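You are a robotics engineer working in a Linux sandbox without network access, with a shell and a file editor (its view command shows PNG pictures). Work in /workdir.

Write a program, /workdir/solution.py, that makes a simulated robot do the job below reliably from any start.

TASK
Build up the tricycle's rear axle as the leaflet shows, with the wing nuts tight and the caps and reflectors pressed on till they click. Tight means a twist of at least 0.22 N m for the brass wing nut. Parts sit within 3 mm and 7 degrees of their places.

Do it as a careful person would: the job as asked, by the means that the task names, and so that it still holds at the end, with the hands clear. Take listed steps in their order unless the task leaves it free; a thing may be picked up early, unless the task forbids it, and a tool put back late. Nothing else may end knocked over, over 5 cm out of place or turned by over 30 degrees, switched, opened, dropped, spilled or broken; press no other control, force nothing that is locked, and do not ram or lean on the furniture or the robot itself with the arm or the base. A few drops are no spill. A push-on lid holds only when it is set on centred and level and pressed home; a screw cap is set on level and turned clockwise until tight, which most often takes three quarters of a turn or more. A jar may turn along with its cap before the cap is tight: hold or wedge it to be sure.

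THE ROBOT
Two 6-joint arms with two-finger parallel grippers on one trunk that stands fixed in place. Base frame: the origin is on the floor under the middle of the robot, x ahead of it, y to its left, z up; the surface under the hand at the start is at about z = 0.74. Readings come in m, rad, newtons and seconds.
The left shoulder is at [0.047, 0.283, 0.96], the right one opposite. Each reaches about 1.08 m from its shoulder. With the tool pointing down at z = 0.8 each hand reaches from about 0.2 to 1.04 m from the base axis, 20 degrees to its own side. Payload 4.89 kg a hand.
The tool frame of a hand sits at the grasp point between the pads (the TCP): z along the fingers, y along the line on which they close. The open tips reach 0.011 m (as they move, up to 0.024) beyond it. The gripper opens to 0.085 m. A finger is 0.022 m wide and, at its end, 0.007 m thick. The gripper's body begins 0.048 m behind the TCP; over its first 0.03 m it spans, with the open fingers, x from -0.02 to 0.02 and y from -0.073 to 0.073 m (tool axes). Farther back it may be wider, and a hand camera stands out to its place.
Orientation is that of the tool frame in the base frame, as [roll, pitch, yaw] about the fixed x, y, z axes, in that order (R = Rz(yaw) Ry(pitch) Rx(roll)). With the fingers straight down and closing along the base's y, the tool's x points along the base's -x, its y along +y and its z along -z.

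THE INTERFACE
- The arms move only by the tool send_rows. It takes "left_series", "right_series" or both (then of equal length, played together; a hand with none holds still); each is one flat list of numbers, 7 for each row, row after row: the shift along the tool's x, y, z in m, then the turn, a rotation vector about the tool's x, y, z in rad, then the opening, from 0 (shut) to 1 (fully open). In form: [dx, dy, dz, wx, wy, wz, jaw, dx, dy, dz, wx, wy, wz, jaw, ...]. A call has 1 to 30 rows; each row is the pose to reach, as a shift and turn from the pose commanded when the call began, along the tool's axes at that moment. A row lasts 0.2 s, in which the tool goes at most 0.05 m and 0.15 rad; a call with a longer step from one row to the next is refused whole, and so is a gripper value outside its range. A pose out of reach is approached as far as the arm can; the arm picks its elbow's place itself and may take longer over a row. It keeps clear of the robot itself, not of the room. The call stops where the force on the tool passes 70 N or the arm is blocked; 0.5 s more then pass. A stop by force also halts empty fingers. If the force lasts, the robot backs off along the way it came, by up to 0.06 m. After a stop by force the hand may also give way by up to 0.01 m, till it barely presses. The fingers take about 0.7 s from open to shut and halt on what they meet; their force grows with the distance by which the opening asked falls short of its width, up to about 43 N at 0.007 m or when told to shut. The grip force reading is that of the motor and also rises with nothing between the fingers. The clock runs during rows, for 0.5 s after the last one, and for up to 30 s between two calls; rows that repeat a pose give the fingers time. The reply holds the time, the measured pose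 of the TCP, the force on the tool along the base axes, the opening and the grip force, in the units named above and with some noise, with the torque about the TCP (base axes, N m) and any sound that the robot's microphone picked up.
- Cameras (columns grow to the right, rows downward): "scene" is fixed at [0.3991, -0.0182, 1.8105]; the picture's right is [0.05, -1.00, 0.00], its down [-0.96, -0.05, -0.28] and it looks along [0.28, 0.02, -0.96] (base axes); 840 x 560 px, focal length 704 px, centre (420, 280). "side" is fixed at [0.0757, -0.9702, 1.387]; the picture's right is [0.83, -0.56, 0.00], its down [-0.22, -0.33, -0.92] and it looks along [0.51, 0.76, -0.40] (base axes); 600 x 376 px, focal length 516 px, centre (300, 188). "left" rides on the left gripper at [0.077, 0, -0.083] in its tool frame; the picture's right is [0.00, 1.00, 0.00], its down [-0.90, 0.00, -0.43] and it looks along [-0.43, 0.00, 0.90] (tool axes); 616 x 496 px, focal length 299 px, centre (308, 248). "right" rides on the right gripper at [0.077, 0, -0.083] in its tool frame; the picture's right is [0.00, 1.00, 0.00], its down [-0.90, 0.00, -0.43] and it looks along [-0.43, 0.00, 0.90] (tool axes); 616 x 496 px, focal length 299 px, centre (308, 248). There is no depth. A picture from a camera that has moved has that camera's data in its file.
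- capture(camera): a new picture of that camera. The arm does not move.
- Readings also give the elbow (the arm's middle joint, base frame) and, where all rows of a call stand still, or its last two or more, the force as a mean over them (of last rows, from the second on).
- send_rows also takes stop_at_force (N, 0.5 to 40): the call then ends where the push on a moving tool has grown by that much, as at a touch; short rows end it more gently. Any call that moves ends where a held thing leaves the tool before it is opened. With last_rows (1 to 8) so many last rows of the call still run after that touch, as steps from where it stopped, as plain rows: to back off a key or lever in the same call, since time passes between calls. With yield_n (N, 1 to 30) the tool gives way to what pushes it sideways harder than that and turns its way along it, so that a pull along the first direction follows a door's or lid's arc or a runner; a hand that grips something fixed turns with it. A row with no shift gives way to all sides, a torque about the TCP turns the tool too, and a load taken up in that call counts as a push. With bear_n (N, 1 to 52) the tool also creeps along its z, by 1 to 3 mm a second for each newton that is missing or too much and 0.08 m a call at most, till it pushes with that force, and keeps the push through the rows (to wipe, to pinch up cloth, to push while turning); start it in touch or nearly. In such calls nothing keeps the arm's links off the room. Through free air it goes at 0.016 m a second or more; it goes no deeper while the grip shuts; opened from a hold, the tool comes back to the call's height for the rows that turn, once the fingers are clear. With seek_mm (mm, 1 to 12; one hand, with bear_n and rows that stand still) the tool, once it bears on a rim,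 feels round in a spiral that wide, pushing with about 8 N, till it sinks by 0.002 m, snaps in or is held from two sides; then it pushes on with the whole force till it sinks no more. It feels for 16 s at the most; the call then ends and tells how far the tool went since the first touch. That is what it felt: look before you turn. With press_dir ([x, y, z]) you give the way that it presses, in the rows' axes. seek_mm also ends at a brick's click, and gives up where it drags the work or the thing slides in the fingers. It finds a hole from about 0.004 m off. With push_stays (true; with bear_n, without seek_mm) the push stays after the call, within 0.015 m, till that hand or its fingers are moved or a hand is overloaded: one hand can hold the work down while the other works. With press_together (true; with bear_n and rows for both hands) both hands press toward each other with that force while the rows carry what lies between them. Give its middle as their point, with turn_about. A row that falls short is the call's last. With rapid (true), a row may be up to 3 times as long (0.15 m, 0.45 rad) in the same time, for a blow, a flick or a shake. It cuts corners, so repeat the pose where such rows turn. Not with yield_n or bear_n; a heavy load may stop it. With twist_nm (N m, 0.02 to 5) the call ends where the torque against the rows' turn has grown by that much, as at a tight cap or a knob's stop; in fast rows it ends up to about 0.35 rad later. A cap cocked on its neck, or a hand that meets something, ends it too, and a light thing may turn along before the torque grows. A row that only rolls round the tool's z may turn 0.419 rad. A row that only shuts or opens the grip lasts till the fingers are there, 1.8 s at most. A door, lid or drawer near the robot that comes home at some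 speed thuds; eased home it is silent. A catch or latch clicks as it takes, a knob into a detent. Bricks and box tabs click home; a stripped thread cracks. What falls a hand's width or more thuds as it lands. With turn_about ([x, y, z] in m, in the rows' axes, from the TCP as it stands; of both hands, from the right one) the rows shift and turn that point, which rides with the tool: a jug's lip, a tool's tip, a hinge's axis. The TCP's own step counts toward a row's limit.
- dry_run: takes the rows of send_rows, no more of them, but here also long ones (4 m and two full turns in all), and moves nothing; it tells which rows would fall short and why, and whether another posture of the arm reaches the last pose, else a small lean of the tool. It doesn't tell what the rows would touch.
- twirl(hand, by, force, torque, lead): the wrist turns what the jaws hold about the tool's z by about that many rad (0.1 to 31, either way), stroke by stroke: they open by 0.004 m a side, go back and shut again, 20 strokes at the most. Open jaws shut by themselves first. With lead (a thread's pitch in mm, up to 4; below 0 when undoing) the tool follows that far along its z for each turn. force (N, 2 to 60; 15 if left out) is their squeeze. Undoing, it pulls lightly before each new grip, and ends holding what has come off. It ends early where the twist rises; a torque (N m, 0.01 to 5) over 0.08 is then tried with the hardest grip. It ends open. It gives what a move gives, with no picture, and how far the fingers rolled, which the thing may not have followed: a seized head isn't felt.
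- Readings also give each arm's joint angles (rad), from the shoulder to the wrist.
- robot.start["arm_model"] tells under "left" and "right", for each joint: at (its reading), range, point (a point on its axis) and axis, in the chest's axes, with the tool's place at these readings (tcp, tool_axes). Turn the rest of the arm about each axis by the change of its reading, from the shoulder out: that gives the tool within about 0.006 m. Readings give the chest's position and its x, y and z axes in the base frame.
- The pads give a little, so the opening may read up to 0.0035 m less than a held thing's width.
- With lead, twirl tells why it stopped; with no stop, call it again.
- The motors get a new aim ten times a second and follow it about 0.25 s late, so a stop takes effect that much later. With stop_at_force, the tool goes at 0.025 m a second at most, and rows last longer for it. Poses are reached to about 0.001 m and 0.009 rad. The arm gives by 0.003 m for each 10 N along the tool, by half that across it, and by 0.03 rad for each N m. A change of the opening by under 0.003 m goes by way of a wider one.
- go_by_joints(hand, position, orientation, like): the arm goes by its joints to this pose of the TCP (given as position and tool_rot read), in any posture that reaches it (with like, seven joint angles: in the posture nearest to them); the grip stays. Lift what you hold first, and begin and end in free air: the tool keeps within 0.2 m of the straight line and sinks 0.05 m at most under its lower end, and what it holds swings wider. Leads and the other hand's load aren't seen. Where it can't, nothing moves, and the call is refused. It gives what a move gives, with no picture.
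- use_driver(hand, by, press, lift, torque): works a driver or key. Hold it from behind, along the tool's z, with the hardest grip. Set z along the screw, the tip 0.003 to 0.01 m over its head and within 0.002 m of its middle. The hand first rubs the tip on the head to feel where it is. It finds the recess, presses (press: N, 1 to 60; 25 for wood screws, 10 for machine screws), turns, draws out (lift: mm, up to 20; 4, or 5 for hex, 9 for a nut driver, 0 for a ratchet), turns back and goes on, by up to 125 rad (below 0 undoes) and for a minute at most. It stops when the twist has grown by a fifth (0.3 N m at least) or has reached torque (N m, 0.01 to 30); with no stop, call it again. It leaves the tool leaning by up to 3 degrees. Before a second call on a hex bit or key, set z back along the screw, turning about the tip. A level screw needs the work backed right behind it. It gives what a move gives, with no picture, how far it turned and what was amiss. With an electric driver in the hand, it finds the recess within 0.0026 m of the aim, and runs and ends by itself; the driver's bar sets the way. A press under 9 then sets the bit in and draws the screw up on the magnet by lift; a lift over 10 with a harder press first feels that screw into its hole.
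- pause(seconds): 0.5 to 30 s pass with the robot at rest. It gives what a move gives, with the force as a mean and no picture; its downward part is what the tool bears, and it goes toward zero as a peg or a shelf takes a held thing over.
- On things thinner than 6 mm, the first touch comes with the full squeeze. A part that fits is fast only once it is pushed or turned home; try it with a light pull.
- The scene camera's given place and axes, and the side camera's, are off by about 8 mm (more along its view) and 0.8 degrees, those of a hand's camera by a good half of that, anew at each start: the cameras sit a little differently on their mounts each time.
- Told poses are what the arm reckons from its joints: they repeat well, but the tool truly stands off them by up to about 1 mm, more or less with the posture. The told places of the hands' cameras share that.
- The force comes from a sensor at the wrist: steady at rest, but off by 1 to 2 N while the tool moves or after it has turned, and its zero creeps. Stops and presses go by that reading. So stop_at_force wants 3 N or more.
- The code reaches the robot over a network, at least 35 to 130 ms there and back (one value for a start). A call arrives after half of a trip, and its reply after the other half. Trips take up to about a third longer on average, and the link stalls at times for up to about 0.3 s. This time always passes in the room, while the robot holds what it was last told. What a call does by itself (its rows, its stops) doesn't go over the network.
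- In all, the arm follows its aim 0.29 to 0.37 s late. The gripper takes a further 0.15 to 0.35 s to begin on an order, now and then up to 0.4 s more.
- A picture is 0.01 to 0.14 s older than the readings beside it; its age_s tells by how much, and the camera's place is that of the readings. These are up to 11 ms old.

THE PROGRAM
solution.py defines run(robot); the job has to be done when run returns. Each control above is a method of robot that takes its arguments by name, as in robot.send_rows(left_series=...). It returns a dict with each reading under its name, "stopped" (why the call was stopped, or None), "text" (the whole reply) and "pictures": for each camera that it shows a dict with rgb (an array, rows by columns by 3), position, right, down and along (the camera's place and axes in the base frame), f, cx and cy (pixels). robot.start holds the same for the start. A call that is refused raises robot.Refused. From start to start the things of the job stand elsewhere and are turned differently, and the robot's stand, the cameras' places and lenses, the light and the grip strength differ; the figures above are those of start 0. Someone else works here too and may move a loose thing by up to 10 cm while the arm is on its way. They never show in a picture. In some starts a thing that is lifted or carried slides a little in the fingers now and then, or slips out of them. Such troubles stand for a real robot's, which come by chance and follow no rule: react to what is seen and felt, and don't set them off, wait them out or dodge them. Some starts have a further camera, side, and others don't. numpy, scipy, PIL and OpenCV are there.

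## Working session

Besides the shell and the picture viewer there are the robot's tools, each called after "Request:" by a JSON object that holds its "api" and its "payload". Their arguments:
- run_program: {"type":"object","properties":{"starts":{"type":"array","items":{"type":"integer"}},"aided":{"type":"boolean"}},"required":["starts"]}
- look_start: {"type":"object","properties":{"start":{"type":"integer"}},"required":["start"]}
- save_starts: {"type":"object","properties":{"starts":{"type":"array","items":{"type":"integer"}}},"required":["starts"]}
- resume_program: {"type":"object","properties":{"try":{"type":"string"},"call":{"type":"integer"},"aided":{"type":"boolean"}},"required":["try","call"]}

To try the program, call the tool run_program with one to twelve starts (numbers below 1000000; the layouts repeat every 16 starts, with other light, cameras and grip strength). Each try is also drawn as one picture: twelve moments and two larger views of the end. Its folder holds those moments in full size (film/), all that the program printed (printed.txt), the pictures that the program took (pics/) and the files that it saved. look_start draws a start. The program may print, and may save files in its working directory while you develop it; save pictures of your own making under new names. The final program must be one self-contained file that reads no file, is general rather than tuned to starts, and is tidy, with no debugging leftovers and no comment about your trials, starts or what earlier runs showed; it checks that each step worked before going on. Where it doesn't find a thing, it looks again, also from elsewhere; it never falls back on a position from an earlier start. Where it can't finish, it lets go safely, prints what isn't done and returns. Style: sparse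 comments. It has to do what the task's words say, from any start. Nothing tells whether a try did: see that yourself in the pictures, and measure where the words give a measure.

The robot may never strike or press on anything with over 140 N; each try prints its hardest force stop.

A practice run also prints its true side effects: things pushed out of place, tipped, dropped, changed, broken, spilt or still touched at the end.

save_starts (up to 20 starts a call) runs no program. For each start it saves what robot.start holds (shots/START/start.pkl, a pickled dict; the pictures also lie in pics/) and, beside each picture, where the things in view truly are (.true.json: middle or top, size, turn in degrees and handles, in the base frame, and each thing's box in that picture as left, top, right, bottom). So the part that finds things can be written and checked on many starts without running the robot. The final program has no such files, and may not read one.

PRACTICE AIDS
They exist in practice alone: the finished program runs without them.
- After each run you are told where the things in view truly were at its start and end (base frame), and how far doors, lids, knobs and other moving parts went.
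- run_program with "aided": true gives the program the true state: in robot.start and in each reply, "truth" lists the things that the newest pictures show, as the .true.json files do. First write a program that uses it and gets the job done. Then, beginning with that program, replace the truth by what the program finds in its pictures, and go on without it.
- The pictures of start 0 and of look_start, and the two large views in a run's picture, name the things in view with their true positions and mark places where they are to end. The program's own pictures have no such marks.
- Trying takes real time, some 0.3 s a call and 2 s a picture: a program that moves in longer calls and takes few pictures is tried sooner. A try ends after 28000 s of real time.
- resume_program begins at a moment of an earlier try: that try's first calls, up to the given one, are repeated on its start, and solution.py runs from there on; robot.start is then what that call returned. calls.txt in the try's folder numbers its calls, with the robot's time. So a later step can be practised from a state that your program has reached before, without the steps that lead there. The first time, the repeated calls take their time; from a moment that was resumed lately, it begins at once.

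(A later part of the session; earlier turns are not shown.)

View /workdir/v/a.png

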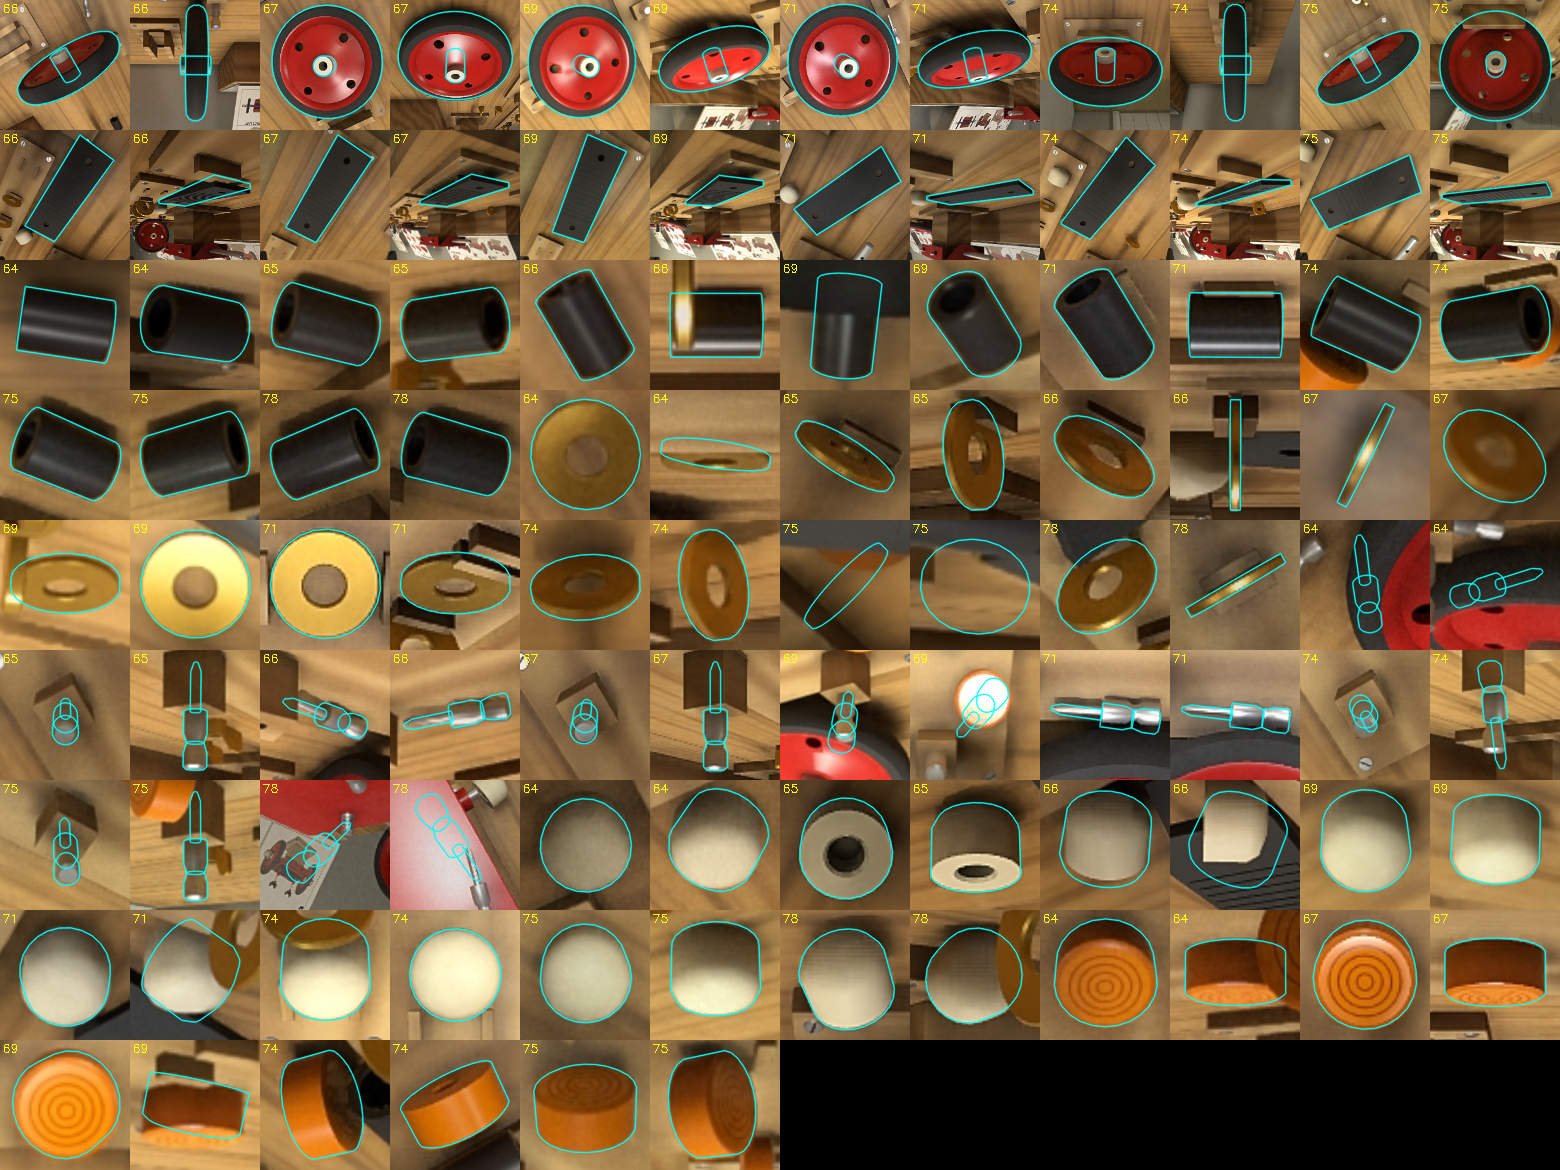

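```bash
cd /workdir && ls -la . src dev && wc -l src/*.py
```

```text
.:
total 108
drwxr-xr-x 10 agent agent  4096 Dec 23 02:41 .
drwxr-xr-x 22 root  root   4096 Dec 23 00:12 ..
drwxr-xr-x  2 agent agent  4096 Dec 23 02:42 dev
drwxr-xr-x  2 agent agent  4096 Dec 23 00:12 pics
drwxr-xr-x 50 agent agent  4096 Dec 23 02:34 runs
drwxr-xr-x 18 agent agent  4096 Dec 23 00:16 shots
-rw-r--r--  1 agent agent 62256 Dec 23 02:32 solution.py
drwxr-xr-x  2 agent agent  4096 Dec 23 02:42 src
drwxr-xr-x  2 agent agent  4096 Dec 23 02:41 src_v1
drwxr-xr-x  3 agent agent  4096 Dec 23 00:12 start0
drwxr-xr-x  2 agent agent  4096 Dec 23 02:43 v

dev:
total 184
drwxr-xr-x  2 agent agent 4096 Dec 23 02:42 .
drwxr-xr-x 10 agent agent 4096 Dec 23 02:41 ..
-rw-r--r--  1 agent agent  940 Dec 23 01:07 b2.py
-rw-r--r--  1 agent agent 1740 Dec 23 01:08 b3.py
-rw-r--r--  1 agent agent 3190 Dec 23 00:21 ba.py
-rw-r--r--  1 agent agent 4064 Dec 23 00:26 base.py
-rw-r--r--  1 agent agent 1562 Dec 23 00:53 c1.py
-rw-r--r--  1 agent agent 2142 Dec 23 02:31 cs.py
-rw-r--r--  1 agent agent  668 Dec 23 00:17 e1.py
-rw-r--r--  1 agent agent 3659 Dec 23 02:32 e10.py
-rw-r--r--  1 agent agent 1812 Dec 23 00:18 e2.py
-rw-r--r--  1 agent agent 1443 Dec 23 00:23 e3.py
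-rw-r--r--  1 agent agent  696 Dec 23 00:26 e4.py
-rw-r--r--  1 agent agent 2166 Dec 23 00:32 e5.py
-rw-r--r--  1 agent agent 1271 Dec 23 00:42 e6.py
-rw-r--r--  1 agent agent 1101 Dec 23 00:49 e7.py
-rw-r--r--  1 agent agent 2405 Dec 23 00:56 e8.py
-rw-r--r--  1 agent agent 1369 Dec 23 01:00 e9.py
-rw-r--r--  1 agent agent  262 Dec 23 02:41 ed.py
-rw-r--r--  1 agent agent  933 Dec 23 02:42 f1.py
-rw-r--r--  1 agent agent  545 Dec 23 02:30 g1.py
-rw-r--r--  1 agent agent  393 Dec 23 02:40 g2.py
-rw-r--r--  1 agent agent  192 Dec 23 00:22 he6.npy
-rw-r--r--  1 agent agent  192 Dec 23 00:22 he8.npy
-rw-r--r--  1 agent agent 1066 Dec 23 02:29 ih.py
-rw-r--r--  1 agent agent  529 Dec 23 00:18 k1.py
-rw-r--r--  1 agent agent 4706 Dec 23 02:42 lib.py
-rw-r--r--  1 agent agent 2401 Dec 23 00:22 m1.py
-rw-r--r--  1 agent agent 1444 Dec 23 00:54 m2.py
-rw-r--r--  1 agent agent  786 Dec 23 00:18 mont.py
-rw-r--r--  1 agent agent  422 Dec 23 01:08 n1.py
-rw-r--r--  1 agent agent  710 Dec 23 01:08 n2.py
-rw-r--r--  1 agent agent 1348 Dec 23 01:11 n3.py
-rw-r--r--  1 agent agent 2170 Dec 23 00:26 ov.py
-rw-r--r--  1 agent agent 1157 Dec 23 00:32 ov2.py
-rw-r--r--  1 agent agent  499 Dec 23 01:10 p1.py
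-rw-r--r--  1 agent agent  401 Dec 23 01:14 p2.py
-rw-r--r--  1 agent agent  494 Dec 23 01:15 p3.py
-rw-r--r--  1 agent agent 1160 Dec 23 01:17 p4.py
-rw-r--r--  1 agent agent 2524 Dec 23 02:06 rec.py
-rw-r--r--  1 agent agent 1088 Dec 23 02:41 s1.py
-rw-r--r--  1 agent agent  447 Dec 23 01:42 sh.py
-rw-r--r--  1 agent agent 2811 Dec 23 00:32 sk.py
-rw-r--r--  1 agent agent  517 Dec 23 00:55 t1.py
-rw-r--r--  1 agent agent  480 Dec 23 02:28 tr.py

src:
total 88
drwxr-xr-x  2 agent agent  4096 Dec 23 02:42 .
drwxr-xr-x 10 agent agent  4096 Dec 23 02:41 ..
-rw-r--r--  1 agent agent  7234 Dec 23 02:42 10_model.py
-rw-r--r--  1 agent agent  5976 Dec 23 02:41 20_parts.py
-rw-r--r--  1 agent agent  7041 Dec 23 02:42 30_vision.py
-rw-r--r--  1 agent agent  4452 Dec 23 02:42 40_fit.py
-rw-r--r--  1 agent agent  3543 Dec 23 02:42 42_edges.py
-rw-r--r--  1 agent agent  3384 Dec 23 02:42 44_find.py
-rw-r--r--  1 agent agent 12496 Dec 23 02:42 50_hand.py
-rw-r--r--  1 agent agent  4430 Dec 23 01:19 60_plan.py
-rw-r--r--  1 agent agent 12948 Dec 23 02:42 70_job.py
  207 src/10_model.py
  104 src/20_parts.py
  155 src/30_vision.py
  100 src/40_fit.py
   57 src/42_edges.py
   61 src/44_find.py
  245 src/50_hand.py
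   83 src/60_plan.py
  281 src/70_job.py
 1293 total
```

```bash
cd /workdir && cat src/10_model.py src/20_parts.py
```

```text
"""Builds up the tricycle's rear axle in the order of the leaflet.

All planning is in the bench frame: its origin is on the bench top under the middle of the
axle stand, x points away from the robot and y runs along the axle. Each hand finds that
frame, and its own camera's seat, from the screws that hold the fixtures down.
"""
import itertools
from collections import namedtuple

import cv2
import numpy as np
from scipy import ndimage
from scipy.optimize import least_squares
from scipy.spatial.transform import Rotation

X, Y, Z = np.eye(3)
DOWN = np.diag([-1.0, 1.0, -1.0])
OPEN = 0.085
norm = np.linalg.norm


class GiveUp(Exception):
    """The job cannot go on."""


class Retry(Exception):
    """This attempt at a part has failed; the part has to be found again."""


def mm(*values):
    return np.array(values, float) / 1000


def unit(v):
    return v / max(norm(v), 1e-12)


def cross(a, b):
    return np.array([a[1] * b[2] - a[2] * b[1], a[2] * b[0] - a[0] * b[2], a[0] * b[1] - a[1] * b[0]])


def exp(w):
    return cv2.Rodrigues(np.asarray(w, float))[0]


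def log(R):
    return Rotation.from_matrix(R).as_rotvec()


def turn(axis, degrees):
    return exp(axis * np.radians(degrees))


def angle(a, b):
    return np.degrees(np.arccos(np.clip(unit(a) @ unit(b), -1, 1)))


def swing(a, b):
    """Rotation vector of the least turn from direction a to direction b."""
    axis = cross(a, b)
    if norm(axis) < 1e-9:
        axis = cross(a, X if abs(a[0]) < 0.9 else Y)
    return unit(axis) * np.radians(angle(a, b))


def tool(yaw, tilt):
    """Fingers down and turned by yaw, then tipped away from the camera's side by tilt."""
    return turn(Z, yaw) @ turn(Y, -tilt) @ DOWN


class Pose(namedtuple('Pose', 'p R')):
    def __matmul__(self, other):
        return Pose(self.p + self.R @ other.p, self.R @ other.R)

    def __invert__(self):
        return Pose(-self.R.T @ self.p, self.R.T)

    def __call__(self, points):
        return points @ self.R.T + self.p

    @property
    def z(self):
        return self.R[:, 2]

    def shifted(self, shift):
        return Pose(self.p + shift, self.R)

    def spun(self, degrees):
        return Pose(self.p, self.R @ turn(Z, degrees))


def facing(p, z):
    """The pose with this z axis and a level y axis."""
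    y = unit(cross(Z, z) if abs(z[2]) < 0.999 else cross(z, X))
    return Pose(p, np.c_[cross(y, z), y, z])


def lattice(*axes):
    return np.array(list(itertools.product(*axes)), float)


def box(x, y, z):
    return mm(sorted(x), sorted(y), sorted(z)).T


def pair(x, y, z):
    return [box(x, y, z), box(x, (-y[0], -y[1]), z)]


# ---------------------------------------------------------------- the work station

BENCH = box((-224, 290), (-1500, 428), (-45, 0))
SCREWS = np.vstack([
    [(-176, -403, 9), (-176, -247, 9), (-84, -247, 9)],
    lattice((-176, -138), (-203, 203), (9,)),
    lattice((-3, 103), (-379, -321, 321, 379), (9,)),
    lattice((-175, -105), (247, 403), (9,)),
    lattice((-58, 58), (-73, 73), (12,))]) / 1000
WOODEN = [
    BENCH,
    box((-183, -131), (-210, 210), (0, 8)),
    box((-183, -77), (-410, -240), (0, 8)),
    box((-182, -98), (240, 410), (0, 8)),
    box((-160, -120), (285, 365), (8, 21)),
    box((-109, -91), (-284, -266), (8, 30)),
    box((-109, -91), (-384, -366), (8, 30)),
    box((-167, -149), (-276, -264), (8, 13)),
    box((-167, -149), (-386, -374), (8, 13)),
    *pair((-168, -146), (32, 48), (8, 12)),
    *pair((-166, -148), (84, 96), (8, 13)),
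    *pair((-166, -148), (124, 136), (8, 13)),
    *pair((-170, -144), (172, 188), (8, 12)),
    *pair((-10, 110), (315, 385), (0, 8)),
    *pair((12, 88), (329, 371), (8, 32)),
    *pair((2, 98), (339, 361), (8, 20)),
    box((-65, 65), (-80, 80), (0, 11)),
    box((-35, 35), (-55, 55), (11, 90)),
    box((88, 290), (-215, 215), (0, 82))]
DECK = box((-53, 47), (-85, 85), (88, 118))
GREY = [
    # the pegs, studs and axle of the tricycle
    *pair((-65, -53), (42, 54), (96, 108)),
    *pair((-7, 1), (54, 62), (118, 132)),
    box((-8, 2), (-175, 175), (95, 105)),
    # the wall and the leaflet
    box((290, 400), (-1500, 1000), (-45, 1000)),
    *[box((94 + 11 * k, 290), (-213, 213), (80 + 20 * k, 100 + 20 * k)) for k in range(14)],
    # the seat post, saddle and leaflet of the next job
    box((-139, -104), (-638, -480), (0, 5)),
    box((-104, 80), (-575, -545), (0, 5)),
    box((-59, -34), (-573, -548), (0, 85)),
    box((-142, 100), (-1000, -668), (0, 60)),
    *[box((80 + 33 * k, 290), (-1100, -620), (60 * k, 60 + 60 * k)) for k in range(5)]]
FIXTURES = WOODEN + [DECK] + GREY
OFF_BENCH = [box((-400, -224), (-700, 600), (0, 0)), box((-400, 290), (428, 600), (0, 0))]
GREY_BODIES = [lattice(*[np.linspace(low, high, int((high - low) / 0.06) + 2) for low, high in b.T])
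               for b in GREY + OFF_BENCH + [screw + box((-4, 4), (-4, 4), (0, 0)) for screw in SCREWS]]


def distance(points, boxes):
    """Signed distance from each point to the nearest box."""
    points, boxes = np.atleast_2d(points).astype(np.float32), np.asarray(boxes, np.float32)
    near = ((boxes[:, 0] < points.max(0) + 0.09) & (boxes[:, 1] > points.min(0) - 0.09)).all(1)
    if not near.any():
        return np.full(len(points), 0.09)
    d = [np.maximum(boxes[near, 0, i] - points[:, i, None], points[:, i, None] - boxes[near, 1, i])
         for i in range(3)]
    outside = np.sqrt(sum(np.maximum(e, 0) ** 2 for e in d))
    return (outside + np.minimum(np.maximum(np.maximum(d[0], d[1]), d[2]), 0)).min(1)


def hidden(eye, points, boxes):
    """Whether a box stands between the eye and each point."""
    rays, boxes = np.float32(points - eye + 1e-9), np.float32(np.reshape(boxes, (-1, 2, 3)) - eye)
    enter, leave = 0, 1
    for i in range(3):
        a, b = boxes[:, 0, i, None] / rays[:, i], boxes[:, 1, i, None] / rays[:, i]
        enter, leave = np.maximum(enter, np.minimum(a, b)), np.minimum(leave, np.maximum(a, b))
    return (enter < leave).any(0)


# ---------------------------------------------------------------- the gripper's shape

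def tip_reach(gap):
    """How far the fingertips stand out beyond the TCP at this opening."""
    return np.sqrt(0.05715 ** 2 - (gap / 2 - 0.0047) ** 2) - 0.0328


def rings(profile, n=24):
    """Points of a body turned about z, from (radius, z) in mm."""
    t = np.linspace(0, 2 * np.pi, n, endpoint=False)
    return np.vstack([np.c_[r * np.cos(t), r * np.sin(t), np.full(n, z)] for r, z in profile]) / 1000


PAD = lattice((-11, -5.5, 0, 5.5, 11), (0, 7), (0, -5, -10, -16)) / 1000
KNUCKLE = np.vstack([lattice((-11, 0, 11), (0, 12), (-22, -30, -38)),
                     lattice((-14, 0, 14), (0, 15, 30), (-42, -55))]) / 1000
BODY = np.vstack([lattice((-20, 0, 20), (-70, -55, -40, -20, 0, 20, 40, 55, 70), (-62, -80)) / 1000,
                  lattice((-19, 0, 19), (-50, -25, 0, 25, 50), (-48,)) / 1000,
                  lattice((-56, -35), (-18, 0, 18), (-84, -105, -126)) / 1000,
                  lattice((62, 80, 98), (-16, 0, 16), (-81, -98, -115)) / 1000,
                  rings([(40, z) for z in (-100, -125, -150, -175, -200)], 12)])


def fingers(points, gap):
    one = points + [0, gap / 2, tip_reach(gap)]
    return np.vstack([one, one * [1, -1, 1]])


# ---------------------------------------------------------------- the parts
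# A part's z is its axis and points the way it would come off the tricycle.

Grip = namedtuple('Grip', 'R places costs width')


def round_grips(width, low, high, best, spins=(0,), slants=range(-180, 180, 15)):
    """Tool poses that pinch the stretch low..high of the axis, with the fingers slanted to it."""
    width, line = width / 1000, np.outer(np.linspace(low, high, 9) / 1000, Z)
    tip = tip_reach(width)
    middles = lattice((-8, -3, 0, 3, 8), (0,), (2, -1, -2.5, -4.5, -8)) / 1000 + tip * Z
    grips = []
    for spin, slant in itertools.product(spins, slants):
        R = turn(Z, spin) @ tool(0, slant)
        places = line[4] - middles @ R.T
        on_pad = (line - places[:, None]) @ R
        inside = np.minimum(0.011 - abs(on_pad[..., 0]), tip - on_pad[..., 2])
        hold = np.sqrt(np.clip(inside / 0.004, 0, 1)).mean(1)
        costs = 4 * (1 - hold) + 30 * abs(middles[:, 0]) + (spin % 90 > 0)
        if best is not None:
            costs += min(abs(slant - best), 15 + abs(slant + best)) / 40
        grips.append(Grip(R, places[hold > 0.25], costs[hold > 0.25], width))
    return grips


def edge_grips(width, orientations, middle):
    return [Grip(R, -(R @ middle)[None], np.zeros(1), width / 1000) for R in orientations]


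def wing(side):
    outline = ((7.5, 3), (19, 7.2), (20.4, 9.4), (20.4, 19.3), (18.8, 21.9), (15.5, 22.4), (12.3, 20.8), (6.5, 10.7))
    return np.array([(side * r, y, z) for r, z in outline for y in (-2, 2)]) / 1000


class Shape:
    """pieces: convex point sets; rims: (radius, z) of the circles on its end faces, in mm;
    spins: the turns about z that leave it the same; bore: radius of the hole through it."""

    def __init__(self, name, colour, pieces, rims, grips, spins=range(0, 360, 15), reversible=False, bore=0, cells=None):
        self.name, self.colour, self.pieces, self.grips = name, colour, pieces, grips
        self.spins, self.reversible, self.cells = spins, reversible, cells or pieces
        self.rims = [rings([rim]) for rim in rims]
        self.bore = [rings([rim]) for rim in rims if rim[0] == bore]
        self.points = np.vstack(pieces)
        self.middle = (self.points.min(0) + self.points.max(0)) / 2
        self.radius = norm(self.points - self.middle, axis=1).max()

    def boxes(self, pose):
        return [np.array([cell.min(0), cell.max(0)]) for cell in map(pose, self.cells)]


TYRE = rings([(56, -11), (64, -11), (69, -8), (71.5, -3), (71.5, 3), (69, 8), (64, 11), (56, 11)], 48)
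HUB = rings([(12, -19), (12, 19)])
SPACER = Shape('spacer', 'black', [rings([(8.5, -12), (8.5, 12)])], lattice((5.7, 8.5), (-12, 12)),
               round_grips(17, -12, 12, -90), reversible=True)
WASHER = Shape('washer', 'brass', [rings([(14, -1.25), (14, 1.25)])], lattice((5.85,), (-1.25, 1.25)),
               round_grips(28, -1.2, 1.2, -75), reversible=True, bore=5.85)
WHEEL = Shape('wheel', 'wheel', [TYRE, HUB], [*lattice((5.7, 12), (-19, 19)), (56, -11), (56, 11)],
              edge_grips(22, [turn(X, 90) @ turn(Z, a) for a in (0, 180)], mm(0, 0, 75)), reversible=True,
              cells=[HUB, rings([(52, -4), (52, 4)])]
              + [TYRE.reshape(-1, 48, 3)[:, [k - 4, k - 2, k]].reshape(-1, 3) for k in range(0, 48, 4)])
PIN = Shape('linch pin', 'steel',
            [rings([(3.3, 10.5), (4.5, 14.5), (4.5, 19.5), (3.6, 20.5)]), rings([(4.5, -1.5), (4.5, 7), (3.3, 10.5)]),
             rings([(0.8, -20.5), (2, -17), (2, -1.5)])], [], round_grips(9, -1, 20, 15))
CAP = Shape('cap', 'cream', [rings([(13, -9.5), (13, 4.5), (11.5, 7.5), (7, 9.5)])], [(5.7, -9.5), (13, -9.5)],
            round_grips(26, -9, 6, -75))
TREAD = Shape('tread', 'black', [lattice((-78, 78), (-28, 28), (-3, 3)) / 1000], [],
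              round_grips(56, -3, 3, 0, (0, 180), range(-45, 46, 15)), (0, 180),
              cells=[lattice((x, x + 26), (-28, 0, 28), (-3, 3)) / 1000 for x in range(-78, 78, 26)])
REFLECTOR = Shape('reflector', 'orange', [rings([(12.5, -5.5), (12.5, 4.5), (11, 5.5)])],
                  [(3.2, -5.5), (12.5, -5.5), (12.3, 4.7)], round_grips(25, -5, 4, -60))
NUT = Shape('wing nut', 'brass', [rings([(8.5, 0), (7.2, 10.7)]), wing(1), wing(-1)],
            [(4, 0), (8.5, 0), (4, 10.7), (7.2, 10.7)],
            round_grips(17, 0, 10.5, None, (-20, 0, 20), np.arange(-60, 61, 7.5))
            + round_grips(40.8, 9.5, 19.5, None, (90,), np.arange(-180, 180, 7.5)), (0, 180), bore=4)


class Part:
    """A part, the place it is kept in, its place on the tricycle, and how far it slides on to get there."""

    def __init__(self, shape, side, store, home, run):
        self.shape, self.side, self.store, self.home, self.run = shape, side, store, home, run / 1000
        self.name = f"{'left' if side > 0 else 'right'} {shape.name}"
        self.pose, self.done = store, False


def leaflet():
    def on_axle(shape, s, store, y, run):
        return Part(shape, s, facing(mm(*store) * [1, s, 1], s * Y), facing(mm(-3, s * y, 100), s * Y), run)

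    steps = [
        lambda s: on_axle(SPACER, s, (-157, 40, 17.2), 97, 90),
        lambda s: on_axle(WASHER, s, (-157, 90, 22.5), 110.5, 66),
        lambda s: on_axle(WHEEL, s, (50, 350, 80), 131, 63),
        lambda s: on_axle(WASHER, s, (-157, 130, 22.5), 151.3, 25),
        lambda s: Part(PIN, s, facing(mm(-100, 50 * s - 325, 32), Z), facing(mm(-3, s * 158, 106.5), Z), 19),
        lambda s: on_axle(CAP, s, (-157, 179.5, 21.5), 173, 11.5),
        lambda s: Part(TREAD, s, facing(mm(-140, 325, 24), Z).spun(90), facing(mm(-3, 0, 121), Z).spun(90), 13.4),
        lambda s: Part(NUT, s, None, facing(mm(-3, s * 58, 124), Z), 7.4),
        lambda s: Part(REFLECTOR, s, facing(mm(-158, 55 * s - 325, 21), -X), facing(mm(-65, s * 48, 102), -X), 5.5)]
    parts = [step(s) for k, step in enumerate(steps) for s in ((1, -1) if k % 2 else (-1, 1))]
    return [part for part in parts if part.shape is not TREAD or part.side > 0]
```

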